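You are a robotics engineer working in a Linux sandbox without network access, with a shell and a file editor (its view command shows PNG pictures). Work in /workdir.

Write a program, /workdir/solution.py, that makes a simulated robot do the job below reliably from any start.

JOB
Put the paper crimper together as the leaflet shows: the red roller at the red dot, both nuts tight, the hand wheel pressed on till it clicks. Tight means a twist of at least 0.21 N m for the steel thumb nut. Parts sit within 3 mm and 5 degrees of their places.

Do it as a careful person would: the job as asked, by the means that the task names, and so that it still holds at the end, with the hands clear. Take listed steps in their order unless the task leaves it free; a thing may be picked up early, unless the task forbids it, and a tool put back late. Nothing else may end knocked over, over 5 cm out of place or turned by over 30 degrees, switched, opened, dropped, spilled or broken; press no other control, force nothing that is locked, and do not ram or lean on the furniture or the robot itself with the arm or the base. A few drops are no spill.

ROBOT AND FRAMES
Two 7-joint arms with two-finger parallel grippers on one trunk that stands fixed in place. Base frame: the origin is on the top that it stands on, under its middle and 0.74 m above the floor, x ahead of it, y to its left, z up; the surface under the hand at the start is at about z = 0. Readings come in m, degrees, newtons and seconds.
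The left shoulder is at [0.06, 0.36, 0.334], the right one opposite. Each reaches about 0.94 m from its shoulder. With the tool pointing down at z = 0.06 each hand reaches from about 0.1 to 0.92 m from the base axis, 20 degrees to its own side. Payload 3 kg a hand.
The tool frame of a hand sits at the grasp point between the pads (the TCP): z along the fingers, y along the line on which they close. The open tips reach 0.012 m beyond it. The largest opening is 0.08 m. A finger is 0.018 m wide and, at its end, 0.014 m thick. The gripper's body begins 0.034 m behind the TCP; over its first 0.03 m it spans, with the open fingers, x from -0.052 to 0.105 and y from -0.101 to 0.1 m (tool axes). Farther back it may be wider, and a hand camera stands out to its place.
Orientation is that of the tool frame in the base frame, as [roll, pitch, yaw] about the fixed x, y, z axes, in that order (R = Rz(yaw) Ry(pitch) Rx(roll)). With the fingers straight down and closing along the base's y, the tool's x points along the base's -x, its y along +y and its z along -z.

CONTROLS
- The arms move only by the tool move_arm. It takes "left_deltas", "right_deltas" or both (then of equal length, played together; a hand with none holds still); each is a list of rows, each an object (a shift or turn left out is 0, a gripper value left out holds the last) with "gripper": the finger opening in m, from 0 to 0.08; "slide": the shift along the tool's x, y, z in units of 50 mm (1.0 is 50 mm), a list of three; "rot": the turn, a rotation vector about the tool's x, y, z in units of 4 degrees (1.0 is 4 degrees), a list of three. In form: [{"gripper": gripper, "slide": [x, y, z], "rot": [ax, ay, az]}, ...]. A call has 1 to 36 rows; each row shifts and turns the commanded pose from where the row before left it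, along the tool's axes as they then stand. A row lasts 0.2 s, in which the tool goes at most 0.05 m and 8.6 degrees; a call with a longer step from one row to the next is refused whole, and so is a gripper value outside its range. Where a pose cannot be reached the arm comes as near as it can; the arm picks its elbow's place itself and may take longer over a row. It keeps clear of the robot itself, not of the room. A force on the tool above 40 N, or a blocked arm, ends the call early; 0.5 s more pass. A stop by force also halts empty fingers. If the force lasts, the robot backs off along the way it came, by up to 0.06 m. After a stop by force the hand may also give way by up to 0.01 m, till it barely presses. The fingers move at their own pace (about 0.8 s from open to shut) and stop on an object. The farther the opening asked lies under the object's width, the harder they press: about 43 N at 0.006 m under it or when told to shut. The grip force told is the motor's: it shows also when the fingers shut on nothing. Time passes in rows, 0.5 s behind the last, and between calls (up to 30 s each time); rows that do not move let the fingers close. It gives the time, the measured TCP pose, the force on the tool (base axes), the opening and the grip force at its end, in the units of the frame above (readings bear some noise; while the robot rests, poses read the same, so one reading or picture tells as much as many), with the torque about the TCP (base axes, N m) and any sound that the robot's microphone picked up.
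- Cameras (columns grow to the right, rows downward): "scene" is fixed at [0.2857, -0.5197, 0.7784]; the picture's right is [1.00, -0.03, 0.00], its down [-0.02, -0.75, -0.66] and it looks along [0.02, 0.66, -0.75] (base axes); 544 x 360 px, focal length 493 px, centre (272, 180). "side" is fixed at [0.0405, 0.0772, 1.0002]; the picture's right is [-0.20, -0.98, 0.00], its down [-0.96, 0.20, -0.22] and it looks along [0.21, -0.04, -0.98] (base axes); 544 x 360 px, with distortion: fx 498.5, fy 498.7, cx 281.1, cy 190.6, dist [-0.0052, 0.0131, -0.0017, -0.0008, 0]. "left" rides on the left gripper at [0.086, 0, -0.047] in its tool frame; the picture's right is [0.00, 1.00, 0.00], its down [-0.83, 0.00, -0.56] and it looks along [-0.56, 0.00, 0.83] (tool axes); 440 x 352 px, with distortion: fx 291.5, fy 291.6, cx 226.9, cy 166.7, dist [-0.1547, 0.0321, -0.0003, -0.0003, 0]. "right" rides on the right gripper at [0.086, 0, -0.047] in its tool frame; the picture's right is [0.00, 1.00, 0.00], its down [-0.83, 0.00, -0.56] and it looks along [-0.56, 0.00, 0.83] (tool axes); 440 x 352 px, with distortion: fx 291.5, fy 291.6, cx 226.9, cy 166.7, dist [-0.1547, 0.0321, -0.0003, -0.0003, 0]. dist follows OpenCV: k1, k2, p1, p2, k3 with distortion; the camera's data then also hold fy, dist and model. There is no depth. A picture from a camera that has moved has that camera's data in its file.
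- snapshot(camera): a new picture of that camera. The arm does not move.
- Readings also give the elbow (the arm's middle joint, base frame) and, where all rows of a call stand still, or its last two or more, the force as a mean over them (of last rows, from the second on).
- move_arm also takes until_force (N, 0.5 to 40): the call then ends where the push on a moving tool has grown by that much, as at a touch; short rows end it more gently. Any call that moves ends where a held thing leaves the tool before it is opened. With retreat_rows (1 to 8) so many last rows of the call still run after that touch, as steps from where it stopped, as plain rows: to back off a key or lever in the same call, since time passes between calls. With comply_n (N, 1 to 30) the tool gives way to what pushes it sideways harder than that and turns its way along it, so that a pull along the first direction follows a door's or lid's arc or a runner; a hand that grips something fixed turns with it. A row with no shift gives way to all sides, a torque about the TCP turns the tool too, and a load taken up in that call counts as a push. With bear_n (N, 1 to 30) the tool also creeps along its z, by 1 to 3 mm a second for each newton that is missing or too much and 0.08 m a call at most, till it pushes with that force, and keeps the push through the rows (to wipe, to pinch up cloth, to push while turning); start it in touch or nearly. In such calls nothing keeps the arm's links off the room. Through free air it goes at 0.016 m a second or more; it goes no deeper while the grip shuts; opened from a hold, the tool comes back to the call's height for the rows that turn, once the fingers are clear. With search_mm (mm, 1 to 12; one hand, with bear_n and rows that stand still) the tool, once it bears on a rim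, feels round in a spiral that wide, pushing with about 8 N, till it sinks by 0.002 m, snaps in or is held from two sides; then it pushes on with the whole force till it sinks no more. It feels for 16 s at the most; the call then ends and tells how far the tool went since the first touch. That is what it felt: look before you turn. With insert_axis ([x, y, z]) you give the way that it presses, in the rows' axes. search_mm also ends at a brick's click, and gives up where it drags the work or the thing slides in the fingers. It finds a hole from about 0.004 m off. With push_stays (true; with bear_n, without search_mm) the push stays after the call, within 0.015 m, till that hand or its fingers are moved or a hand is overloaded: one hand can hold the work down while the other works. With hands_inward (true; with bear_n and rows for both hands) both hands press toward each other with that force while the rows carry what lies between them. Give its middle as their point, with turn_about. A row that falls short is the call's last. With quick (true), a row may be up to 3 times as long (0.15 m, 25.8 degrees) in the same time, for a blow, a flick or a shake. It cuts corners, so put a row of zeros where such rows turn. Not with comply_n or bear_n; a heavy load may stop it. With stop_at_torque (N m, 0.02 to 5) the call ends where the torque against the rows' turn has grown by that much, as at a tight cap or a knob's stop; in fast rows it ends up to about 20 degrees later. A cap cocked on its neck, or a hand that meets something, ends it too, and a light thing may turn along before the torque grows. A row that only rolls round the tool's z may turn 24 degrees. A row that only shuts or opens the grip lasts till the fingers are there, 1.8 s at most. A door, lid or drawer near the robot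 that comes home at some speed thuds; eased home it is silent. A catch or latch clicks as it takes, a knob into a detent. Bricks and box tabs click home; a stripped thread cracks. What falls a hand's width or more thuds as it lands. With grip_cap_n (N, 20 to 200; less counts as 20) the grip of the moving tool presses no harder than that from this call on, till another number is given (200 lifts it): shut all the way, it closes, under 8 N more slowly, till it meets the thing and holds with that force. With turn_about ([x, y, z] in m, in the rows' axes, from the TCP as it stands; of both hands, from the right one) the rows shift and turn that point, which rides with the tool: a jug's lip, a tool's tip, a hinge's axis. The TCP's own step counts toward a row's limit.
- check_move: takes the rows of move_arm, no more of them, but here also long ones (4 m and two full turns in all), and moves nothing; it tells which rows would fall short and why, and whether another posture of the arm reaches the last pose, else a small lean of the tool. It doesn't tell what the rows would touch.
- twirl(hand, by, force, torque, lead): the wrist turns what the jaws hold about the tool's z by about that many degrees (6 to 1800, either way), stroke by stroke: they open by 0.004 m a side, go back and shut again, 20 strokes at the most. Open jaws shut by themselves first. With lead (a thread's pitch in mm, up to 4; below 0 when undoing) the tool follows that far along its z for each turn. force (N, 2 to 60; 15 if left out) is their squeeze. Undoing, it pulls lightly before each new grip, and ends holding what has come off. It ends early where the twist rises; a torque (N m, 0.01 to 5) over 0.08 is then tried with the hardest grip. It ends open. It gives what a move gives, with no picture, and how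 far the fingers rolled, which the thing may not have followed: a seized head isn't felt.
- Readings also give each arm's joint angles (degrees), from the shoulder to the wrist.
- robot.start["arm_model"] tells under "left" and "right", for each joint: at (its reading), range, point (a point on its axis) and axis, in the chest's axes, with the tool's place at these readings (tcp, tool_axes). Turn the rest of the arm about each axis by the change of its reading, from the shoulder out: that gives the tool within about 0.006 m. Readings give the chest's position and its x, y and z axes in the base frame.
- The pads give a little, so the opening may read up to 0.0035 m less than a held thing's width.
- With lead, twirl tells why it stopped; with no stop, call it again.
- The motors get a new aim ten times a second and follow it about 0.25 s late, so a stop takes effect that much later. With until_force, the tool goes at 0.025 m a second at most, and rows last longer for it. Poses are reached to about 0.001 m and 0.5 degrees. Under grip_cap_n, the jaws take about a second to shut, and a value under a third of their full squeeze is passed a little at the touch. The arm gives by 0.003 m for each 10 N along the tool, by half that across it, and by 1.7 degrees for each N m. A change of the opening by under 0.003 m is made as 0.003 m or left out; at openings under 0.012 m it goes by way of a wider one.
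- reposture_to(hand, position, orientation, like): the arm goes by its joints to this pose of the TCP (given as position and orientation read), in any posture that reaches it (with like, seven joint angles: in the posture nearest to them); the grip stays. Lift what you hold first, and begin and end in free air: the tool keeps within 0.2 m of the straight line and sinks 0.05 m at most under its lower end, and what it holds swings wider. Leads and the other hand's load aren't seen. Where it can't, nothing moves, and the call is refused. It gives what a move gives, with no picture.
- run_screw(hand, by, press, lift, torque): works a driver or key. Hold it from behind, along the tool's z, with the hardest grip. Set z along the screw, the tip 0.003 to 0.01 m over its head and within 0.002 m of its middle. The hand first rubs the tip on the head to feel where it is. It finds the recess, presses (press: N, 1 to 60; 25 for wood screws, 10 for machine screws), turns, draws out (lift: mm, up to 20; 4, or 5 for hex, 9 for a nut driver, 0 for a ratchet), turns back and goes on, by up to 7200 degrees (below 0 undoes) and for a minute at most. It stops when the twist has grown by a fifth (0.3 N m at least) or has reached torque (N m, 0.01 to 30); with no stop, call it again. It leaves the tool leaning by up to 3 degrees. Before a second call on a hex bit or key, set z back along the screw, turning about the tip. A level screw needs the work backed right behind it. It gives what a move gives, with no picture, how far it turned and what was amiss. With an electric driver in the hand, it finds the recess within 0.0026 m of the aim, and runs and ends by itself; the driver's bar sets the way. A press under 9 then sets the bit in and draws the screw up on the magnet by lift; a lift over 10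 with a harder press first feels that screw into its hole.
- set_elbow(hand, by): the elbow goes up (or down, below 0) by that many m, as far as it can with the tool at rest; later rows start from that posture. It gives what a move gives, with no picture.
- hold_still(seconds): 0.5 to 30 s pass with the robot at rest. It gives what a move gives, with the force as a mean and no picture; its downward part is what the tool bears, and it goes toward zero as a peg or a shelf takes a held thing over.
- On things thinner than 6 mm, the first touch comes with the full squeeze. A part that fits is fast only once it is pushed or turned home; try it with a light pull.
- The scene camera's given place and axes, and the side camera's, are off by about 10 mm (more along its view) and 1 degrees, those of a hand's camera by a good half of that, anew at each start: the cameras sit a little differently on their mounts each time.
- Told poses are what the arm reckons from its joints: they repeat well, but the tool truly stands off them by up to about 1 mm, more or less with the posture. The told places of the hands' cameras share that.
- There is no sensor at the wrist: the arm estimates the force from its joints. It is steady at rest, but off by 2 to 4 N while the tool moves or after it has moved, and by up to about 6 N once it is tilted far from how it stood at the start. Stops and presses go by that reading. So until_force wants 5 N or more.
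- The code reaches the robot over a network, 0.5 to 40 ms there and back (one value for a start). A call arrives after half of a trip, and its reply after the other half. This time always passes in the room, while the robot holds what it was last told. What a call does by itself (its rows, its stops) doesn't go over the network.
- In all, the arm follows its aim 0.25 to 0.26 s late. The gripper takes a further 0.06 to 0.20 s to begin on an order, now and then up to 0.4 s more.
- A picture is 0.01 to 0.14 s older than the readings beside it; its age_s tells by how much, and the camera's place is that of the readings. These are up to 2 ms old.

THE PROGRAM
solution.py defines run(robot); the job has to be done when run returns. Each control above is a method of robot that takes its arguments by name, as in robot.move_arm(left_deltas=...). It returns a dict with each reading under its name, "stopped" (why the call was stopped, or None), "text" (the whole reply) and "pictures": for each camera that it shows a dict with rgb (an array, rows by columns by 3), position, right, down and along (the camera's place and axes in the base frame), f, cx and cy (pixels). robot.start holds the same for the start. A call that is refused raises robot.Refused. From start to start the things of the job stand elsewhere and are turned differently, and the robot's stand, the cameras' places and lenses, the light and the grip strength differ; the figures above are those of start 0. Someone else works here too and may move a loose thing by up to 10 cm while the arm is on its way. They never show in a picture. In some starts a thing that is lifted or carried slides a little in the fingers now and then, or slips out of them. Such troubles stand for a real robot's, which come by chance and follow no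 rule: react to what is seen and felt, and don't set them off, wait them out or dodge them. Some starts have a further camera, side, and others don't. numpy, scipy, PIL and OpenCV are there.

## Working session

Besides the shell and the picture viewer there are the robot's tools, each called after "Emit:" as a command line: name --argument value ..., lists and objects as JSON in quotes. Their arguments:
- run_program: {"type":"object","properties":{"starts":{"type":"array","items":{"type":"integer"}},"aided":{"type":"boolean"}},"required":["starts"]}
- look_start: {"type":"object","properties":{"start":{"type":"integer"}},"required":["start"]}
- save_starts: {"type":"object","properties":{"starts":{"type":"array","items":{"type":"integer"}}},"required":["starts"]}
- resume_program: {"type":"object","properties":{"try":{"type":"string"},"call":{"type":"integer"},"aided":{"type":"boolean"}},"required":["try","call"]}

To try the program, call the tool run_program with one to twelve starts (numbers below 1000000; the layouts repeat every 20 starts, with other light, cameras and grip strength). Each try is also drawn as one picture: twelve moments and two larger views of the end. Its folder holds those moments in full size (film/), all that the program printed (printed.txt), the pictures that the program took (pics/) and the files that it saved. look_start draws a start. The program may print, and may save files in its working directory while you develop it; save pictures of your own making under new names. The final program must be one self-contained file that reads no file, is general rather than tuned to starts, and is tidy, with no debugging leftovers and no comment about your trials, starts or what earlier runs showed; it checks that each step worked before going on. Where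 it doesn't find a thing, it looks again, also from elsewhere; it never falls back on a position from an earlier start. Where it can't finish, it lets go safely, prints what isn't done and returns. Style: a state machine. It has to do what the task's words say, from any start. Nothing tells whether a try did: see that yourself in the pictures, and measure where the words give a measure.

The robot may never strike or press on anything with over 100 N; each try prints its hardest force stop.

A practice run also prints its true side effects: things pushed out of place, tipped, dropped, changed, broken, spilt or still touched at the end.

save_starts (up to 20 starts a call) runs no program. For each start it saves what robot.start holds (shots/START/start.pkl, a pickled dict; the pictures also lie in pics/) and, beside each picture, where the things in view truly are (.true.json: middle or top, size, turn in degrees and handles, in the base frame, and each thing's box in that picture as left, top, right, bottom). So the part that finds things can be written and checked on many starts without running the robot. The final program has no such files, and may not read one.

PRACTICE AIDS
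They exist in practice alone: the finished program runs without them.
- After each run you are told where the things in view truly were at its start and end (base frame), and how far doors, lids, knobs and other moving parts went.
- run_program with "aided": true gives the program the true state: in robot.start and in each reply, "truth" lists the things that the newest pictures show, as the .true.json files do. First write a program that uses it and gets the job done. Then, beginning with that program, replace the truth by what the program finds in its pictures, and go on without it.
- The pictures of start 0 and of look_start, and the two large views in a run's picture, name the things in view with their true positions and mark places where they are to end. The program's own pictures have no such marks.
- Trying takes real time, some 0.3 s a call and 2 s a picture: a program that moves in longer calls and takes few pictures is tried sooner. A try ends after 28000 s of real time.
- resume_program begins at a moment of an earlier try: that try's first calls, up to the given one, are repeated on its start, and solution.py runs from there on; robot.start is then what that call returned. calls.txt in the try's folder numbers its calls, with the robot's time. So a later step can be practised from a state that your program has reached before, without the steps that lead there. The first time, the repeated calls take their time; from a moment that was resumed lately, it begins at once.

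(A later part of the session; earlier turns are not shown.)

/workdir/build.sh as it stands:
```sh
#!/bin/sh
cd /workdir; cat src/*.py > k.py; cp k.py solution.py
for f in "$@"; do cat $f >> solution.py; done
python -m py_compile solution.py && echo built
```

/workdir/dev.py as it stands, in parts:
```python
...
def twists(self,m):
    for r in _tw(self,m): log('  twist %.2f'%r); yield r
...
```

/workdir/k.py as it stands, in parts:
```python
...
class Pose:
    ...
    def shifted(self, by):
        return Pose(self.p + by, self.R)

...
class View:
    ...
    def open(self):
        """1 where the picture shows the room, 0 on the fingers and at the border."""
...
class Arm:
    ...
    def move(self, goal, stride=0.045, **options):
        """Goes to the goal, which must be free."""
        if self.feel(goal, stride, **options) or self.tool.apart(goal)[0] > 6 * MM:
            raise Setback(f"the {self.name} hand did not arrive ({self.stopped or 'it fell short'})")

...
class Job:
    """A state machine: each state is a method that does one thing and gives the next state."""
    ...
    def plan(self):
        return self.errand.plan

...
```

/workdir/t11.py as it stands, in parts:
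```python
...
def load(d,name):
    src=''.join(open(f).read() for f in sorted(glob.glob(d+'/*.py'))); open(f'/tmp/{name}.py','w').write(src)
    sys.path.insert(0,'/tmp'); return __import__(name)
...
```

```bash
cd /workdir; grep -n "fell short" -B26 -A8 runs/041_start57/log.txt | cut -c1-220 | head -70; echo ------; grep -n "fell short" -B16 -A4 runs/041_start55/log.txt | cut -c1-220 | head -40; echo -----; grep -n "fell short" -B14 -A12 runs/041_start49/log.txt | cut -c1-220 | head -40; echo -----; grep -n "did not get" -B22 -A16 runs/041_start51/log.txt | cut -c1-260 | head -60
```

```text
569-[1048s c529]      move_ r [408.9 140.1 123.8] w42.0 F [-0.1, -0.1, 0.1]    
570-[1050s c530]      move_ r [408.1 141.2 123.6] w27.2 F [-0.7, 2.9, 0.6]    
571-[1052s c531]      move_ r [406.7 140.4 123.8] w26.7 F [-5.8, 4.0, 0.2]    
572-[1054s c532]      move_ r [406.7 140.4 123.7] w41.8 F [0.0, -0.1, 0.2]    
573-[1054s c532]   twist 0.01
574-[1055s c533]      move_ r [406.7 140.5 123.7] w26.7 F [0.2, 0.0, 0.1]    
575-[1057s c534]      move_ r [407.8 141.  123.7] w26.7 F [-8.2, 2.3, 0.4]    
576-[1059s c535]      move_ r [407.8 141.  123.7] w41.8 F [-1.0, -1.1, 0.5]    
577-[1059s c535]   twist 0.29
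578-[1061s c536]      move_ r [407.8 141.  123.7] w26.7 F [-1.0, -1.6, 0.8]    
579-[1063s c537]      move_ r [409.  141.3 123.8] w27.2 F [-6.3, 6.2, -1.4]    
580-[1064s c538]      move_ r [408.9 141.4 123.7] w41.3 F [-0.3, -0.7, 0.9]    
581-[1064s c538]   twist 0.18
582-[1065s c539]      move_ r [409.  141.4 123.7] w27.2 F [-0.5, -1.3, 1.1]    
583-[1067s c540]      move_ r [408.4 141.1 124.2] w27.5 F [-4.1, 16.8, -6.8]    
584-[1069s c541]      move_ r [408.4 141.1 124.1] w41.3 F [-1.6, 0.9, 0.0]    
585-[1069s c541]   twist 0.12
586-[1070s c542]      move_ r [408.4 141.2 124.1] w27.2 F [-2.0, 1.1, 0.8]    
587-[1072s c543]      move_ r [408.4 141.1 124.4] w27.0 F [-5.6, 14.7, -3.4]    
588-[1074s c544]      move_ r [408.3 141.1 124.3] w41.0 F [-1.4, 0.4, 0.0]    
589-[1074s c544]   twist -0.03
590-[1078s c545]      move_ r [408.3 141.1 124.3] w27.0 F [-1.4, 0.7, 0.2]    
591-[1080s c546]      move_ r [408.6 141.  124.6] w26.7 F [-5.8, 18.4, -0.7]    
592-[1082s c547]      move_ r [408.6 141.1 124.5] w41.8 F [-1.1, 0.9, -0.7]    
593-[1082s c547]   twist 0.31
594-[1082s c548]      move_ r [412.5 133.9 169.7] w41.8 F [-1.4, 0.0, -1.2]    
595:[1082s c548]   SETBACK the right hand did not arrive (it fell short)
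596-[1082s c548] recover
597-[1082s c549]      move_ r [412.5 134.  169.6] w41.8 F [-1.4, 0.0, -1.0]    
598-[1083s c550]      move_ r [412.6 134.2 209.3] w41.8 F [-1.4, 0.4, -1.0]    
599-[1083s c550] survey
600-[1084s c551]      repos r [ 319.7 -149.9  315.1] w41.8 F [0.0, 0.2, 0.8]    
601-[1084s c552]      move_ r [ 319.8 -149.8  315.1] w79.8 F [0.2, 0.2, 0.7]    
602-[1085s c553]      move_ r [ 319.8 -149.8  315.1] w79.8 F [0.2, 0.2, 0.8]    
603-[1086s c555]      move_ r [319.7  50.4 315.1] w79.8 F [-1.1, -1.4, 0.7]    
------
796-[1341s c763]      move_ r [411.3 189.1 126.4] w27.3 F [-3.7, 25.9, 12.5]    
797-[1343s c764]      move_ r [411.3 189.3 126.3] w41.2 F [2.0, 0.2, 1.3]    
798-[1343s c764]   twist 0.08
799-[1344s c765]      move_ r [411.3 189.3 126.4] w27.3 F [2.0, 0.3, 1.9]    
800-[1345s c766]      move_ r [412.6 187.8 126.5] w27.0 F [-2.0, 19.1, 16.6]    
801-[1348s c767]      move_ r [412.6 187.8 126.4] w40.9 F [1.2, 0.1, 0.8]    
802-[1348s c767]   twist -0.08
803-[1349s c768]      move_ r [412.6 187.8 126.5] w27.0 F [1.1, 0.2, 1.1]    
804-[1351s c769]      move_ r [413.1 186.4 126.6] w26.4 F [2.9, 12.2, 22.8]    
805-[1352s c770]      move_ r [413.1 186.4 126.4] w41.5 F [1.3, 0.6, 2.0]    
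806-[1352s c770]   twist 0.09
807-[1354s c771]      move_ r [413.1 186.4 126.5] w26.4 F [1.4, 0.7, 2.0]    
808-[1356s c772]      move_ r [412.4 186.1 126.5] w26.7 F [4.8, -0.3, 28.4]    
809-[1357s c773]      move_ r [412.4 186.  126.4] w41.5 F [2.2, 0.2, 0.9]    
810-[1357s c773]   twist 0.33
811-[1358s c774]      move_ r [408.  182.9 154.9] w41.5 F [1.2, -1.8, -0.1]    
812:[1358s c774]   SETBACK the right hand did not arrive (it fell short)
813-[1358s c774] recover
814-[1358s c775]      move_ r [408.1 182.9 154.8] w41.5 F [1.4, -1.9, -0.3]    
815-[1359s c776]      move_ r [408.  183.3 194.9] w41.5 F [0.5, -1.8, 0.9]    
816-[1359s c776] survey
-----
282-[620s c277] carry
283-[621s c279]      move_ r [330.8  18.7 188. ] w39.5 F [-1.1, -0.6, -0.1]    
284-[622s c280]      repos r [408.8 149.3 187.2] w39.5 F [-0.7, 0.7, -0.9]    
285-[622s c280] insert
286-[623s c282]      move_ r [408.6 148.8 170.2] w39.5 F [-0.6, 0.4, -0.1] {'until_force': 15}   
287-[624s c283]      move_ r [408.9 150.6 155.5] w39.5 F [-0.7, 0.7, -0.3]    
288-[626s c284]      move_ r [408.3 149.7 121.3] w39.5 F [-2.8, -0.3, 0.7] {'until_force': 7} row 20 (right hand): the force on the tool changed by as much as was asked; the commanded pose now   
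289-[627s c285]   sag 0.0 [ 0.7 -0.2 -5.5]
290-[643s c286]      move_ r [408.  149.8 114.8] w39.5 F [-6.9, -5.1, 11.5] {'search_mm': 4}   
291-[644s c287]   sag 3.5 [ 0.2 -0.3 -3.9]
292-[644s c287]   over seat [-0.9  0.   0.4]
293-[644s c287] release
294-[645s c288]      move_ r [408.1 149.8 114.6] w53.6 F [-1.2, 1.0, 0.0]    
295-[646s c289]      move_ r [409.  150.1 153.4] w53.6 F [-0.9, 1.2, 0.0]    
296:[646s c289]   SETBACK the right hand did not arrive (it fell short)
297-[646s c289] recover
298-[646s c290]      move_ r [408.9 150.2 153.3] w53.6 F [-0.8, 1.3, 0.0]    
299-[647s c291]      move_ r [409.2 150.2 193.7] w53.6 F [-1.3, -0.2, 0.1]    
300-[647s c291] survey
301-[648s c292]      repos r [ 320.  -150.1  329.6] w53.6 F [0.7, -0.3, 1.1]    
302-[648s c293]      move_ r [ 320.1 -149.9  329.6] w79.8 F [0.8, -0.1, 1.1]    
303-[648s c294]      move_ r [ 320.1 -149.9  329.6] w79.8 F [0.7, -0.1, 1.2]    
304-[650s c296]      move_ r [318.4  50.5 331. ] w79.8 F [0.2, 1.5, -0.2]    
305-[651s c298]      move_ r [319.6 199.3 329.8] w79.8 F [-1.1, -0.2, 0.1]    
306-[652s c300]      move_ r [340.2 170.7 329.7] w79.8 F [-1.3, 0.9, -0.5]    
307-[653s c302]      move_ r [380.8  -0.4 330.5] w79.8 F [-0.8, 2.0, 1.1]    
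308-[654s c304]      move_ r [ 380.9 -179.7  329.6] w79.8 F [-1.0, 0.7, 1.8]    
-----
575-[1016s c532]      move_ l [407.2 144.1 187. ] w41.1 F [-2.1, 1.2, -1.3]    
576-[1017s c533]      repos l [507.2 167.  187. ] w41.1 F [-0.3, 0.6, -1.6]    
577-[1019s c535]      move_ l [506.1 167.  107. ] w41.1 F [-0.9, 0.9, -0.6] {'until_force': 15}   
578-[1020s c538]      move_ l [505.6 167.5 186.8] w41.1 F [-1.5, 0.4, 0.6]    
579-[1021s c539]      repos l [484.7 172.6 187.2] w41.1 F [-1.6, 1.4, -1.7]    
580-[1022s c541]      move_ l [484.6 173.3 106.4] w41.1 F [-0.6, 1.6, -1.8] {'until_force': 15}   
581-[1024s c544]      move_ l [484.6 173.3 187.5] w41.1 F [-2.5, 0.4, 1.0]    
582-[1025s c545]      repos l [484.4 145.4 187.2] w41.1 F [-3.7, 1.1, -1.9]    
583-[1026s c547]      move_ l [485.  145.2 106.8] w41.1 F [0.5, 1.4, 2.0] {'until_force': 15}   
584-[1041s c548]   walls [742.8 533. ] dot True base [408.2  74.8   9. ] 89.9 hand wheel[427.8  93.   43. ] t90 s0.50
585-[1041s c548] choose
586-[1044s c548]   PLAN 3s left hand wheel[427.8  93.   43. ] t90 s0.50 -> table[270.  -80.   15.8] t14 cost 6.3 hold [ 8.9  0.  15.7] | yaw0 pit-44 o65 c1.9 | yaw-135 pit32 o65 c2.4
587-[1044s c548] approach
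588-[1049s c550]      move_ l [485.  145.3 187.2] w41.1 F [-0.4, 1.4, -2.6]    
589-[1050s c551]      repos l [445.   93.2 189.9] w41.1 F [-1.1, -0.4, -2.3]    
590-[1051s c552]      move_ l [444.9  93.1 189.7] w65.1 F [-1.4, 0.2, -1.7]    
591-[1053s c555]      move_ l [445.   93.5  97.9] w65.1 F [-0.1, 1.1, 1.0] {'until_force': 15}   
592-[1053s c556]   err [-66.9 -67.5  29. ]
593-[1053s c556] grasp
594-[1054s c557]      move_ l [443.5  91.8  83.1] w65.1 F [0.0, 1.8, 1.0]    
595-[1055s c558]      move_ l [443.   92.3  48.7] w65.1 F [-2.2, 0.0, -0.3] {'until_force': 10}   
596-[1055s c559]      move_ l [443.   92.3  48.7] w0.0 F [-2.3, 0.1, 0.0]    
597:[1055s c559]   SETBACK the fingers did not get the hand wheel
598-[1055s c559] recover
599-[1056s c560]      move_ l [443.   92.3  48.6] w64.5 F [-2.2, 0.1, -0.1]    
600-[1056s c561]      move_ l [443.   91.9  88.2] w64.5 F [0.6, 1.5, -0.8]    
601-[1056s c561] survey
602-[1058s c563]      move_ l [443.1  92.8 100.1] w64.5 F [-0.5, -0.8, -0.1]  row 2 (left hand): the force on the tool passed its limit at 46 N (the readings are from after the   
603-[1058s c563]   SETBACK the left hand did not arrive (stopped in row 2 (left hand): the force on the tool passed its limit at 46 N (the readings are from after the stop); the commanded pose is now the measured one)
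604-[1058s c563] recover
605-[1059s c564]      move_ l [442.9  92.8  99.9] w64.5 F [-1.0, -0.7, 0.2]    
606-[1061s c565]      move_ l [443.   92.2 140. ] w64.5 F [-0.6, 0.9, 0.1]    
607-[1061s c565] survey
608-[1061s c567]      move_ l [443.1  92.3 189.9] w64.5 F [-0.1, -0.6, -1.2]    
609-[1062s c568]      repos l [339.9 360.2 315.1] w64.5 F [-0.9, 0.1, -0.1]    
610-[1063s c569]      move_ l [340.  360.3 315.1] w79.5 F [-0.7, 0.0, -0.3]    
611-[1063s c570]      move_ l [340.  360.3 315. ] w79.5 F [-0.7, -0.2, -0.2]    
612-[1064s c572]      move_ l [340.  169.5 313.8] w79.5 F [0.0, 0.3, -0.5]    
613-[1066s c574]      move_ l [399.9 329.2 315.8] w79.5 F [-2.1, 1.0, 1.0]    
```

```bash
cd /workdir && n=$(grep -n "PLAN.*thumb nut" runs/041_start57/log.txt | sed -n 2p | cut -d: -f1); sed -n "$n,570p" runs/041_start57/log.txt | cut -c1-250; echo; sed -n '604,660p' runs/041_start57/log.txt | cut -c1-250 | grep -v "move_ . \[[^]]*\] w[0-9.]* F \[[^]]*\]    $" | head -40
```

```text
[912s c492]   PLAN 0s right nut[338.  -48.9   9. ] t0 s0.67 -> ('thumb nut', 66) cost 0.2 hold [0.  0.  6.5] | yaw10 pit-0 o41 c0.0 | yaw-0 pit-0 o41 c0.0
[912s c492] approach
[913s c494]      move_ r [407.8  10.2 187.6] w41.8 F [-0.8, -1.5, -1.6]    
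[913s c495]      repos r [338.1 -49.1 187.2] w41.8 F [-0.1, 0.8, -0.5]    
[914s c496]      move_ r [338.1 -49.  187.3] w41.8 F [-0.3, 0.7, -0.7]    
[916s c499]      move_ r [337.8 -48.8  60.2] w41.8 F [-0.5, -0.3, 0.1] {'until_force': 15}   
[917s c500]   err [-0.5  0.4  0. ]
[917s c500] grasp
[918s c501]      move_ r [337.8 -48.9  32.8] w41.8 F [-1.0, 0.8, 0.4]    
[918s c502]      move_ r [338.3 -47.9  16. ] w41.8 F [-1.4, -0.3, 2.4] {'until_force': 10}   
[919s c503]      move_ r [338.4 -47.8  15.8] w27.2 F [-1.0, -0.5, 5.1]    
[920s c504]      move_ r [337.6 -48.   39.7] w27.2 F [-1.4, -1.5, -1.4]    
[920s c504] carry
[921s c506]      move_ r [336.9 -48.6 189.9] w27.2 F [-1.6, 0.7, -1.1]    
[922s c507]      repos r [407.6 141.8 191. ] w27.2 F [-1.4, -1.6, -0.5]    
[922s c507] insert
[924s c509]      move_ r [407.9 141.6 164.8] w27.2 F [-1.1, -1.2, 0.8] {'until_force': 15}   
[924s c510]      move_ r [408.8 141.  151.9] w27.2 F [-1.3, -0.9, 1.5]    
[926s c511]      move_ r [408.4 141.1 131.3] w27.2 F [-0.6, -0.9, 1.4] {'until_force': 7} row 12 (right hand): the force on the tool changed by as much as was asked; the commanded pose now   
[926s c511]   over seat [-0.4 -0.3  0. ]
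[926s c511] screw
[926s c512]      move_ r [408.4 141.1 131.3] w41.3 F [-0.3, -0.7, 1.5]    
[950s c513]      twirl r [407.7 141.1 129.1] w43.0 F [-1.7, -0.6, 0.3] {'torque': 0.294}   720.0
[951s c514]      move_ r [407.7 141.1 129.1] w43.0 F [-1.7, -0.5, 0.4]    
[951s c515]      move_ r [407.8 141.  129.1] w43.0 F [-1.2, -0.5, 0.6]    
[951s c516]      move_ r [407.7 141.1 129.1] w43.0 F [-1.2, -0.3, 0.5]    
[951s c516] screw
[971s c517]      twirl r [407.7 141.1 126.2] w42.0 F [-0.8, -0.5, 0.8] {'torque': 0.294}   720.0
[971s c518]      move_ r [407.7 141.1 126.2] w42.0 F [-0.8, -0.5, 0.8]    
[971s c519]      move_ r [407.6 141.1 126.2] w42.0 F [-0.2, -0.6, 0.9]    
[972s c520]      move_ r [409.  141.3 126.2] w42.0 F [-1.7, -0.8, 0.1]    
[972s c520] screw
[997s c521]      twirl r [407.5 140.9 124.1] w42.0 F [-0.6, 0.2, 0.3] {'torque': 0.294}   720.0
[997s c522]      move_ r [407.5 140.9 124.1] w42.0 F [-0.6, 0.1, 0.3]    
[997s c523]      move_ r [407.5 140.9 124.1] w42.0 F [-0.7, 0.1, -0.4]    
[998s c524]      move_ r [408.8 141.8 123.8] w42.0 F [-1.5, -0.9, 0.0]    
[998s c524] screw
[1046s c525]      twirl r [408.2 142.6 124.4] w42.0 F [-1.3, -1.4, -0.3] {'torque': 0.294}   360.0
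[1047s c526]      move_ r [408.2 142.6 124.4] w42.0 F [-1.3, -1.6, -0.2]    
[1047s c527]      move_ r [407.9 142.8 124.3] w42.0 F [-0.9, -1.0, -0.2]    
[1047s c528]      move_ r [408.7 140.1 124. ] w42.0 F [-0.9, 0.7, 0.5]    
[1047s c528] tighten
[1048s c529]      move_ r [408.9 140.1 123.8] w42.0 F [-0.1, -0.1, 0.1]    
[1050s c530]      move_ r [408.1 141.2 123.6] w27.2 F [-0.7, 2.9, 0.6]    

[1097s c570]   seating 0.38 nut[407.9 141.4 124.3] t0 s1.00 9
[1097s c570]   walls [743.1 533. ] dot True base [407.8  75.4   9. ] 89.9 hand wheel[491.   12.3  13.5] t0 s0.55; nut[407.7 141.3 117. ] t0 s0.67
[1097s c570] choose
[1097s c570]   PLAN 0s right nut[407.7 141.3 117. ] t0 s0.67 -> ('thumb nut', 66) cost 0.4 hold [0.  0.  6.5] | yaw-0 pit-0 o41 c0.2 | yaw-0 pit-0 o41 c0.0
[1097s c570] approach
[1100s c571]      repos r [407.5 141.3 186.6] w79.8 F [-0.9, -0.6, 1.5]    
[1101s c575]      move_ r [407.9 141.4 169. ] w41.8 F [-0.6, -0.8, 2.1] {'until_force': 15}   
[1102s c576]   err [-0.6  0.4  0. ]
[1102s c576] grasp
[1103s c578]      move_ r [407.4 141.3 123.8] w41.8 F [-1.2, -1.5, 1.5] {'until_force': 10}   
[1106s c580]      move_ r [407.  141.5 148. ] w0.0 F [-0.9, -1.0, -0.2]  row 7 (right hand): the held thing left the tool; the commanded pose is now the measured one  
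[1106s c580]   SETBACK the right hand did not arrive (stopped in row 7 (right hand): the held thing left the tool; the commanded pose is now the measured one)
[1106s c580] recover
[1107s c582] survey
[1108s c583]      repos r [ 320.1 -149.9  329.7] w41.5 F [0.4, 1.4, -0.6]    
[1122s c602]   seating 0.43 nut[407.9 141.4 124.3] t0 s1.00 9
[1122s c602]   walls [743.1 533. ] dot True base [407.8  75.4   9. ] 89.9 hand wheel[490.9  12.6  13.5] t0 s0.55; nut[407.9 141.4 124.3] t0 s0.43
[1122s c602] choose
[1122s c602]   PLAN 0s right nut[407.9 141.4 124.3] t0 s0.43 -> ('thumb nut', 66) cost 0.2 hold [0.  0.  6.5] | yaw-0 pit-0 o41 c0.0 | yaw-0 pit-0 o41 c0.0
[1122s c602] inspect
[1123s c603]      repos r [422.  149.2 213.5] w80.0 F [-1.6, -1.2, 1.4]    
[1124s c605]      move_ r [421.1 149.6 213.3] w80.0 F [-0.7, -1.1, 1.0] {'until_force': 15}   
[1125s c607]      repos r [415.8 127.8 213.5] w80.0 F [0.5, 0.6, -0.5]    
[1126s c609]      move_ r [416.  127.7 213.4] w80.0 F [0.5, 0.6, -0.5] {'until_force': 15}   
[1127s c611]      repos r [394.2 133.  213.1] w80.0 F [-0.3, 0.0, 0.5]    
[1142s c613]   walls [743.1 533. ] dot True base [407.8  75.4   9. ] 89.9 hand wheel[490.9  12.6  13.5] t0 s0.55; nut[436.3  62.8  31.7] t94 s0.33
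[1142s c613] choose
[1152s c613]   SETBACK there is no way to bring the thumb nut to its place
[1152s c613] recover
[1152s c613] survey
[1158s c614]      repos r [ 319.7 -150.   300.3] w80.0 F [0.4, 1.0, 0.9]    
```

```bash
cd /workdir && n=$(grep -n "PLAN.*thumb nut" runs/041_start55/log.txt | sed -n 2p | cut -d: -f1); sed -n "$n,796p" runs/041_start55/log.txt | cut -c1-250 | awk '/screw|tighten/{f=1} f||!/move_|repos/' | head -90
```

```text
[1071s c617]   PLAN 0s right nut[256.  145.6   9. ] t0 s0.65 -> ('thumb nut', 66) cost 0.8 hold [0.  0.  6.5] | yaw20 pit-0 o41 c0.5 | yaw-0 pit-0 o41 c0.0
[1071s c617] approach
[1075s c625]   err [-0.6  0.8  0. ]
[1075s c625] grasp
[1078s c629] carry
[1080s c632]   SETBACK the right arm was stopped on its way (stopped (right hand): the held thing left the tool; the commanded pose is now the measured one)
[1080s c632] recover
[1080s c632] survey
[1096s c652]   walls [753. 583.] dot True base [408.  125.8   9. ] 90.0 hand wheel[569.9 -49.5  13.5] t0 s0.49; nut[315.7 173.4   9. ] t0 s0.63
[1096s c652] choose
[1096s c652]   PLAN 0s right nut[315.7 173.4   9. ] t0 s0.63 -> ('thumb nut', 66) cost 0.5 hold [0.  0.  6.5] | yaw-0 pit-0 o41 c0.3 | yaw-0 pit-0 o41 c0.0
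[1096s c652] approach
[1103s c658]   err [-0.3  0.9  0. ]
[1103s c658] grasp
[1106s c662]   SETBACK the right hand did not arrive (stopped in row 7 (right hand): the held thing left the tool; the commanded pose is now the measured one)
[1106s c662] recover
[1107s c664] survey
[1131s c686]   walls [753. 583.] dot True base [408.  125.8   9. ] 90.0 hand wheel[569.9 -49.5  13.5] t0 s0.49; nut[323.  180.3   9. ] t0 s0.58
[1131s c686] choose
[1131s c686]   PLAN 0s right nut[323.  180.3   9. ] t0 s0.58 -> ('thumb nut', 66) cost 0.5 hold [0.  0.  6.5] | yaw-0 pit-0 o41 c0.3 | yaw-0 pit-0 o41 c0.0
[1131s c686] approach
[1138s c692]   err [0.  0.3 0. ]
[1138s c692] grasp
[1141s c696] carry
[1143s c699] insert
[1147s c703]   over seat [-0.4 -0.5  0.4]
[1147s c703] screw
[1147s c704]      move_ r [408.2 192.2 131.1] w41.2 F [1.6, -0.1, 1.2]    
[1170s c705]      twirl r [407.9 191.5 127.4] w42.5 F [1.2, -0.6, -1.3] {'torque': 0.294}   720.0
[1170s c706]      move_ r [407.8 191.5 127.4] w42.5 F [1.4, -0.5, -1.2]    
[1171s c707]      move_ r [408.  191.4 127.4] w42.5 F [0.9, -0.9, -1.2]    
[1171s c708]      move_ r [408.  190.9 129.5] w42.5 F [1.7, -0.1, -0.3]    
[1171s c708] screw
[1196s c709]      twirl r [407.4 191.4 126.4] w42.5 F [0.3, -1.9, 0.3] {'torque': 0.294}   720.0
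[1196s c710]      move_ r [407.4 191.4 126.4] w42.5 F [0.4, -2.0, 0.3]    
[1197s c711]      move_ r [407.4 191.3 126.3] w42.5 F [0.4, -1.9, 0.5]    
[1197s c712]      move_ r [407.3 191.4 126.3] w42.5 F [1.9, -2.0, 0.9]    
[1197s c712] screw
[1229s c713]      twirl r [407.7 191.4 123.4] w42.5 F [2.5, -0.4, 0.0] {'torque': 0.294}   720.0
[1229s c714]      move_ r [407.7 191.4 123.4] w42.5 F [2.5, -0.1, 0.0]    
[1229s c715]      move_ r [407.7 191.4 123.4] w42.5 F [2.4, -0.5, 0.0]    
[1230s c716]      move_ r [407.5 191.6 123.9] w42.5 F [1.4, 0.0, 0.2]    
[1230s c716] screw
[1277s c717]      twirl r [407.8 191.3 123.5] w42.5 F [0.9, 0.0, -0.2] {'torque': 0.294}   360.0
[1277s c718]      move_ r [407.8 191.3 123.6] w42.5 F [0.8, 0.3, -0.1]    
[1278s c719]      move_ r [407.4 191.9 123.6] w42.5 F [2.6, -0.2, 1.9]    
[1279s c720]      move_ r [407.6 190.3 123.9] w42.5 F [0.6, -2.0, 0.9]    
[1279s c720] tighten
[1280s c721]      move_ r [407.3 190.3 123.8] w42.5 F [0.4, -0.6, 0.0]    
[1281s c722]      move_ r [407.1 190.9 124. ] w27.3 F [0.0, 1.5, 0.1]    
[1282s c723]      move_ r [406.9 190.9 123.9] w27.3 F [-2.4, 2.8, -0.1]    
[1283s c724]      move_ r [406.9 190.9 123.9] w41.2 F [1.2, -0.9, 0.1]    
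[1283s c724]   twist 0.13
[1284s c725]      move_ r [406.8 190.9 123.9] w27.3 F [1.4, -0.1, 0.1]    
[1286s c726]      move_ r [407.  191.1 123.9] w26.7 F [-2.5, 2.9, 0.5]    
[1287s c727]      move_ r [407.  191.1 123.8] w41.8 F [1.4, -1.3, 0.5]    
[1287s c727]   twist 0.04
[1288s c728]      move_ r [407.  191.1 123.8] w26.7 F [1.7, -1.2, 0.6]    
[1290s c729]      move_ r [407.3 191.2 123.8] w26.7 F [-2.2, 6.2, 0.6]    
[1291s c730]      move_ r [407.3 191.2 123.8] w41.8 F [1.0, -1.2, 0.7]    
[1291s c730]   twist 0.41
[1292s c731]      move_ r [407.3 191.3 123.8] w26.7 F [0.3, -3.2, 2.2]    
[1294s c732]      move_ r [406.8 191.2 123.8] w27.3 F [-2.1, 7.0, 0.9]    
[1295s c733]      move_ r [406.8 191.3 123.8] w41.2 F [2.0, -0.3, 0.7]    
[1295s c733]   twist 0.20
[1296s c734]      move_ r [406.8 191.2 123.8] w27.3 F [3.1, 1.2, 0.5]    
[1298s c735]      move_ r [407.1 191.3 123.9] w27.3 F [-2.7, 9.9, 0.1]    
[1299s c736]      move_ r [407.1 191.4 123.9] w41.2 F [1.8, -0.8, 0.3]    
[1299s c736]   twist 0.15
[1301s c737]      move_ r [407.1 191.3 123.9] w27.3 F [2.5, 0.4, 0.2]    
[1302s c738]      move_ r [407.8 191.4 124. ] w27.0 F [-0.7, 12.8, 0.2]    
[1303s c739]      move_ r [407.8 191.5 124. ] w40.9 F [1.2, -1.7, 0.4]    
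[1303s c739]   twist 0.03
[1304s c740]      move_ r [407.7 191.4 123.9] w27.0 F [0.2, -3.1, 1.8]    
[1306s c741]      move_ r [408.1 191.3 124.2] w26.7 F [-0.4, 16.8, 0.8]    
[1308s c742]      move_ r [408.2 191.3 124.1] w41.8 F [2.2, -1.3, 1.0]    
[1308s c742]   twist 0.23
[1310s c743]      move_ r [408.1 191.3 124.1] w26.7 F [3.0, -0.5, 0.7]    
[1312s c744]      move_ r [407.6 191.3 124.3] w27.0 F [4.7, 19.4, 0.7]    
[1313s c745]      move_ r [407.5 191.6 124.2] w41.2 F [2.9, -2.0, 0.7]    
[1313s c745]   twist 0.25
[1314s c746]      move_ r [407.5 191.5 124.3] w27.0 F [3.5, -1.5, 0.6]    
[1316s c747]      move_ r [408.7 190.3 124.1] w27.3 F [3.9, 21.5, 0.8]    
[1317s c748]      move_ r [408.7 190.5 124.1] w41.5 F [2.7, -0.6, 0.9]    
[1317s c748]   twist 0.16
[1318s c749]      move_ r [408.7 190.5 124.1] w27.3 F [2.0, -1.4, 1.7]    
[1320s c750]      move_ r [409.5 189.6 124.4] w27.3 F [7.7, 20.9, -0.8]    
[1321s c751]      move_ r [409.6 189.7 124.4] w41.2 F [2.4, -0.8, -0.6]    
[1321s c751]   twist 0.00
[1321s c751] tighten
```

```bash
cd /workdir && sed -n 524,532p runs/041_start57/calls.txt; cat > /tmp/exp.py <<'E'

def run(robot):
    s0=pickle.load(open('/workdir/shots/0/start.pkl','rb')); r0=robot.start; robot.start=dict(s0,**robot.start)
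    print(r0['text'][:900])
    j=Job(robot); a=j.right
    class P:
        Refused=robot.Refused
        def __getattr__(s,n):
            def f(**k):
                r=getattr(robot,n)(**k); print(n[:5],np.array(r['right_position'])*1e3,np.array(r['right_orientation']),np.array(r['right_joint angles']),r['right_force'],r['right_moment'],'w%.0f'%(r['right_gripper_width']*1e3),[q for q in r if q not in s0 and q not in('truth',)],r['stopped'] or ''); return r
            return f
    a.robot=P()
    class E_: pass
    j.errand=E_(); j.errand.plan=E_(); j.errand.plan.put=E_(); j.errand.plan.put.opening=.0414
    for t in j.twists(a.aim): print('   twist %.2f'%t)
    try: a.move(a.aim.shifted(.045*Z),.012)
    except Setback as e: print(e)
E
./build.sh dev.py /tmp/exp.py
```

```text
524 1197.5 s twirl
525 1198.3 s move_arm
526 1199.0 s move_arm
527 1199.9 s move_arm
528 1201.6 s move_arm
529 1203.2 s move_arm
530 1204.3 s move_arm
531 1205.7 s move_arm
532 1206.8 s move_arm
built
```

Emit:
resume_program --try "041_start57" --call 528 --aided true

```text
start 57: the program ran to its end; ended at 1261 s after 32 calls; force stops 0; side effects: none; picture: runs/042_start57/film.png
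truly, at the start (base frame, m): brass bush middle [0.239, 0.182, 0.008], turned -110.0 degrees; brass bush middle [0.334, 0.092, 0.01], turned 94.0 degrees; spacer sleeve middle [0.483, 0.322, 0.066], turned -95.0 degrees; idle roller middle [0.461, 0.121, 0.055], turned 90.0 degrees; brass bush middle [0.412, -0.071, 0.008], turned -18.0 degrees; brass bush middle [0.462, 0.166, 0.008], turned -42.0 degrees; spacer sleeve middle [0.469, -0.163, 0.066], turned -83.0 degrees; drive roller middle [0.431, -0.237, 0.062], turned 158.0 degrees; bearing plate middle [0.185, 0.109, 0.005], turned -13.0 degrees; steel thumb nut middle [0.327, 0.231, 0.009], turned -130.0 degrees; steel thumb nut middle [0.338, -0.049, 0.009], turned 163.0 degrees; hand wheel middle [0.491, 0.012, 0.014], turned -166.0 degrees; paper crimper leaflet middle [0.637, 0.061, 0.133], turned -91.0 degrees; parts block middle [0.434, -0.135, 0.022], turned -83.0 degrees; parts block middle [0.449, 0.294, 0.022], turned -95.0 degrees; brass thumb nut middle [0.508, -0.33, 0.009], turned 90.0 degrees
truly, at the end (base frame, m): brass bush middle [0.408, 0.06, 0.019], turned -150.0 degrees; brass bush middle [0.407, 0.06, 0.109], turned 25.0 degrees; spacer sleeve middle [0.408, 0.141, 0.058], turned 127.0 degrees; idle roller middle [0.409, 0.091, 0.062], turned 160.0 degrees; brass bush middle [0.237, -0.009, 0.01], turned 35.0 degrees; brass bush middle [0.408, 0.091, 0.019], turned -152.0 degrees; spacer sleeve middle [0.408, 0.009, 0.058], turned -33.0 degrees; drive roller middle [0.407, 0.06, 0.069], turned 158.0 degrees; bearing plate middle [0.408, 0.075, 0.103], turned -90.0 degrees; steel thumb nut middle [0.408, 0.009, 0.117], turned -156.0 degrees; steel thumb nut middle [0.408, 0.141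, 0.117], turned 129.0 degrees; hand wheel middle [0.491, 0.012, 0.014], turned -166.0 degrees; parts block middle [0.449, 0.294, 0.022], turned -95.0 degrees; paper crimper leaflet middle [0.637, 0.061, 0.133], turned -91.0 degrees; parts block middle [0.434, -0.135, 0.022], turned -83.0 degrees; heart tile middle [0.378, -0.283, 0.013], turned -86.0 degrees
 joints allow a turn about the tool's z of"] 
move_ [407.7 141.  122.2] [-179.6    0.1 -150.1] [ 44.8  27.7  10.8 114.   -8.5  39.1  31.1] [-2.0, -1.1, -0.6] [0.07, -0.25, 0.03] w41 ['left_mean force', 'right_mean force', "right joints allow a turn about the tool's z of"] 
   twist 0.07
move_ [407.7 140.9 122.2] [-179.7    0.1 -150.2] [ 44.8  27.6  10.8 114.   -8.5  39.1  31.1] [-1.2, -1.2, -0.9] [0.17, -0.14, -0.08] w27 ['left_mean force', 'right_mean force', "right joints allow a turn about the tool's z of"] 
move_ [407.1 140.7 122.3] [-179.6   -0.1 -156.6] [ 45.9  27.6   9.7 113.9  -7.5  39.4  36.9] [-11.2, 7.3, 0.3] [0.11, -0.21, 0.31] w27 ["right joints allow a turn about the tool's z of"] 
move_ [407.2 140.7 122.2] [-179.6   -0.1 -156.6] [ 45.9  27.5   9.7 114.   -7.6  39.3  36.9] [-2.1, 0.0, 0.1] [-0.1, -0.31, 0.08] w42 ['left_mean force', 'right_mean force', "right joints allow a turn about the tool's z of"] 
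   twist 0.23
move_ [407.1 140.7 122.2] [-179.7   -0.1 -156.5] [ 45.8  27.5   9.7 114.   -7.5  39.3  36.9] [-2.7, -0.9, 1.3] [-0.28, -0.33, 0.14] w27 ['left_mean force', 'right_mean force', "right joints allow a turn about the tool's z of"] 
move_ [407.9 140.9 122.4] [-179.9    0.  -163.6] [ 46.8  27.4   8.6 114.1  -6.4  38.9  43.1] [-7.3, 10.8, 0.1] [0.06, -0.21, 0.25] w27 ["right joints allow a turn about the tool's z of"] 
move_ [407.8 141.  122.3] [ 180.     0.  -163.5] [ 46.8  27.4   8.7 114.1  -6.4  38.8  43. ] [-1.4, -1.4, -0.1] [0.06, -0.24, -0.08] w41 ['left_mean force', 'right_mean force', "right joints allow a turn about the tool's z of"] 
   twist 0.33
move_ [407.8 140.9 122.3] [ 180.     0.  -163.5] [ 46.8  27.4   8.7 114.1  -6.4  38.8  43. ] [-0.9, -1.0, -0.3] [-0.18, -0.27, -0.03] w27 ['left_mean force', 'right_mean force', "right joints allow a turn about the tool's z of"] 
move_ [408.5 141.2 122.7] [-179.3    0.1 -171.4] [ 48.5  27.5   7.  113.6  -5.9  39.6  50.7] [-8.8, 15.2, -0.5] [-0.01, -0.25, 0.23] w28 ["right joints allow a turn about the tool's z of"] 
move_ [408.5 141.3 122.7] [-179.4    0.1 -171.5] [ 48.4  27.5   7.  113.7  -5.8  39.5  50.7] [-2.8, 0.1, 0.9] [-0.12, -0.29, 0.04] w42 ['left_mean force', 'right_mean force', "right joints allow a turn about the tool's z of"] 
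   twist 0.19
move_ [413.4 136.  168.2] [-178.9    0.2 -172.4] [ 47.9  22.6   7.2 113.4  -5.2  44.9  50.6] [-0.8, -0.5, 0.1] [-0.04, -0.17, 0.08] w42 ["right joints allow a turn about the tool's z of"] 
the right hand did not arrive (it fell short)
```

```bash
cd /workdir; ls; wc -l src/*; cat src/45_arm.py
```

```text
__pycache__
build.sh
cal.pkl
cam.py
data.py
dev.py
dev_collect.py
dims.py
draw.py
dry.py
dry2.py
ed.py
ex0.py
ex1.py
k.py
lg.sh
lib0.py
mont.py
o1
o2
pics
rl.py
runs
shots
show.py
solution.py
src
src_ctx3
start0
t1.py
t10.py
t11.py
t12.py
t13.py
t14.py
t2.py
t20.py
t21.py
t22.py
t23.py
t24.py
t25.py
t26.py
t27.py
t28.py
t29.py
t3.py
t30.py
t31.py
t32.py
t33.py
t34.py
t35.py
t36.py
t37.py
t38.py
t39.py
t4.py
t40.py
t5.py
t6.py
t7.py
t8.py
t9.py
t_kin.py
truth.py
tw.sh
v
why.py
   110 src/00_head.py
    30 src/05_dims.py
   147 src/10_view.py
   195 src/15_shapes.py
   142 src/20_fit.py
   297 src/25_find.py
    85 src/40_kin.py
   115 src/45_arm.py
   143 src/50_room.py
   230 src/55_plan.py
    48 src/60_travel.py
   211 src/70_bench.py
   185 src/75_errands.py
   402 src/80_job.py
  2340 total


class Setback(Exception):
    """A step did not go as planned."""


class Arm:
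    """One arm with its hand and its camera."""

    def __init__(self, robot, name):
        start = robot.start
        self.robot, self.name = robot, name
        self.chain = Chain(start["arm_model"][name],
                           Pose(np.array(start["chest position"]), np.array(start["chest axes"]).T))
        self.mount = Mount()
        self.twin = None
        place, yaw, swivel = PARKING[name]
        self.parked = self.chain.posture(Pose(np.array(place), tool_axes(yaw)), swivel)
        self.parked_balls = self.chain.balls(self.parked)[1]
        self.home = self.chain.posture(Pose(np.array([0.36, place[1] / 3, 0.36]), DOWN), swivel)
        self.failed = []
        self.heard = ""
        self.take(start)

    def shuns(self, tool):
        """Whether the arm has failed at about this pose before."""
        return any(distance < 15 * MM and angle < 14 for distance, angle in map(tool.apart, self.failed))

    def take(self, reply, asked=None):
        """Notes the readings. The next rows start at the measured place, in the orientation last asked for."""
        self.tool = Pose(np.array(reply[f"{self.name}_position"]),
                         Rotation.from_euler("xyz", reply[f"{self.name}_orientation"], degrees=True).as_matrix())
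        self.q = np.array(reply[f"{self.name}_joint angles"])
        self.opening = reply[f"{self.name}_gripper_width"]
        self.moment = np.array(reply[f"{self.name}_moment"])
        self.stopped = reply.get("stopped")
        self.heard += str(reply.get("heard") or "")
        self.aim = Pose(self.tool.p, asked.R) if asked and asked.apart(self.tool)[1] < 1.0 else self.tool

    def rows(self, goal, stride, sweep=8.0):
        """The rows of a straight way to the goal."""
        distance, angle = self.aim.apart(goal)
        count = max(1, math.ceil(distance / stride), math.ceil(angle / sweep))
        way = [self.aim.toward(goal, i / count) for i in range(count + 1)]
        steps = [here.inverse() @ there for here, there in itertools.pairwise(way)]
        return [{"slide": (step.p / 0.05).tolist(), "rot": (np.degrees(rotvec_of(step.R)) / 4).tolist()}
                for step in steps]

    def play(self, rows, asked=None, **options):
        self.take(self.robot.move_arm(**{f"{self.name}_deltas": rows}, **options), asked)

    def feel(self, goal, stride, sweep=8.0, **options):
        """Goes toward the goal till something stops the hand; tells whether something did."""
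        rows = self.rows(goal, stride, sweep)
        for first in range(0, len(rows), 34):
            self.play(rows[first:first + 34] + [{}] * (first + 34 >= len(rows)), goal, **options)
            if self.stopped:
                return True
        return False

    def move(self, goal, stride=0.045, **options):
        """Goes to the goal, which must be free."""
        if self.feel(goal, stride, **options) or self.tool.apart(goal)[0] > 6 * MM:
            raise Setback(f"the {self.name} hand did not arrive ({self.stopped or 'it fell short'})")

    def grip(self, opening):
        self.play([{"gripper": float(np.clip(opening, 0.0, 0.08))}], self.aim, grip_cap_n=200)

    def twirl(self, turns, pitch, torque, opening):
        """Screws on what is between the jaws, then opens them and rolls the wrist back to where it was.

        Gives the turns made, and whether something stopped them.
        """
        wrist = self.q[6]
        reply = self.robot.twirl(hand=self.name, by=360 * turns, lead=pitch / MM, torque=torque)
        self.take(reply)
        self.grip(opening)
        roll = (wrist - self.q[6]) * np.sign(self.chain.axes[6] @ self.chain.tool.axis)
        count = 1 + int(abs(roll) / 15)
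        self.play([{"rot": [0.0, 0.0, roll / count / 4]}] * count)
        return abs(reply.get("fingers rolled", 0.0)) / 360, bool(reply.get("stopped"))

    def swing_to(self, q, goal=None):
        """Goes by the joints to a posture, or to the goal in the posture nearest to it; tells whether it got there.

        A swing that is too wide for the controller is made in halves.
        """
        goal = goal or self.chain.forward(q)[0]
        try:
            self.take(self.robot.reposture_to(hand=self.name, position=goal.p.tolist(),
                                              orientation=roll_pitch_yaw(goal.R), like=q.tolist()))
        except self.robot.Refused:
            half = (q - self.q) / 2
            return (np.abs(half).max() > 12 and self.swing_to(q - half)
                    and np.abs(q - self.q).max() < 1.5 * np.abs(half).max() and self.swing_to(q, goal))
        if self.stopped:
            raise Setback(f"the {self.name} arm was stopped on its way ({self.stopped})")
        return True

    def glide(self, goal):
        """Goes straight to the goal if the controller can follow all the way, and tells whether it can."""
        if self.aim.apart(goal)[0] > 3 * MM:
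            if not self.can_reach(goal):
                return False
            self.move(goal)
        return True

    def look(self):
        picture = self.robot.snapshot(camera=self.name)["pictures"][self.name]
        return View(picture, self.mount, self.tool, self.opening)

    def can_reach(self, goal):
        """Asks the controller whether the hand would get to the goal in a straight line."""
        reply = self.robot.check_move(**{f"{self.name}_deltas": self.rows(goal, 0.03)})
        return not any("fall short" in key for key in reply)
```

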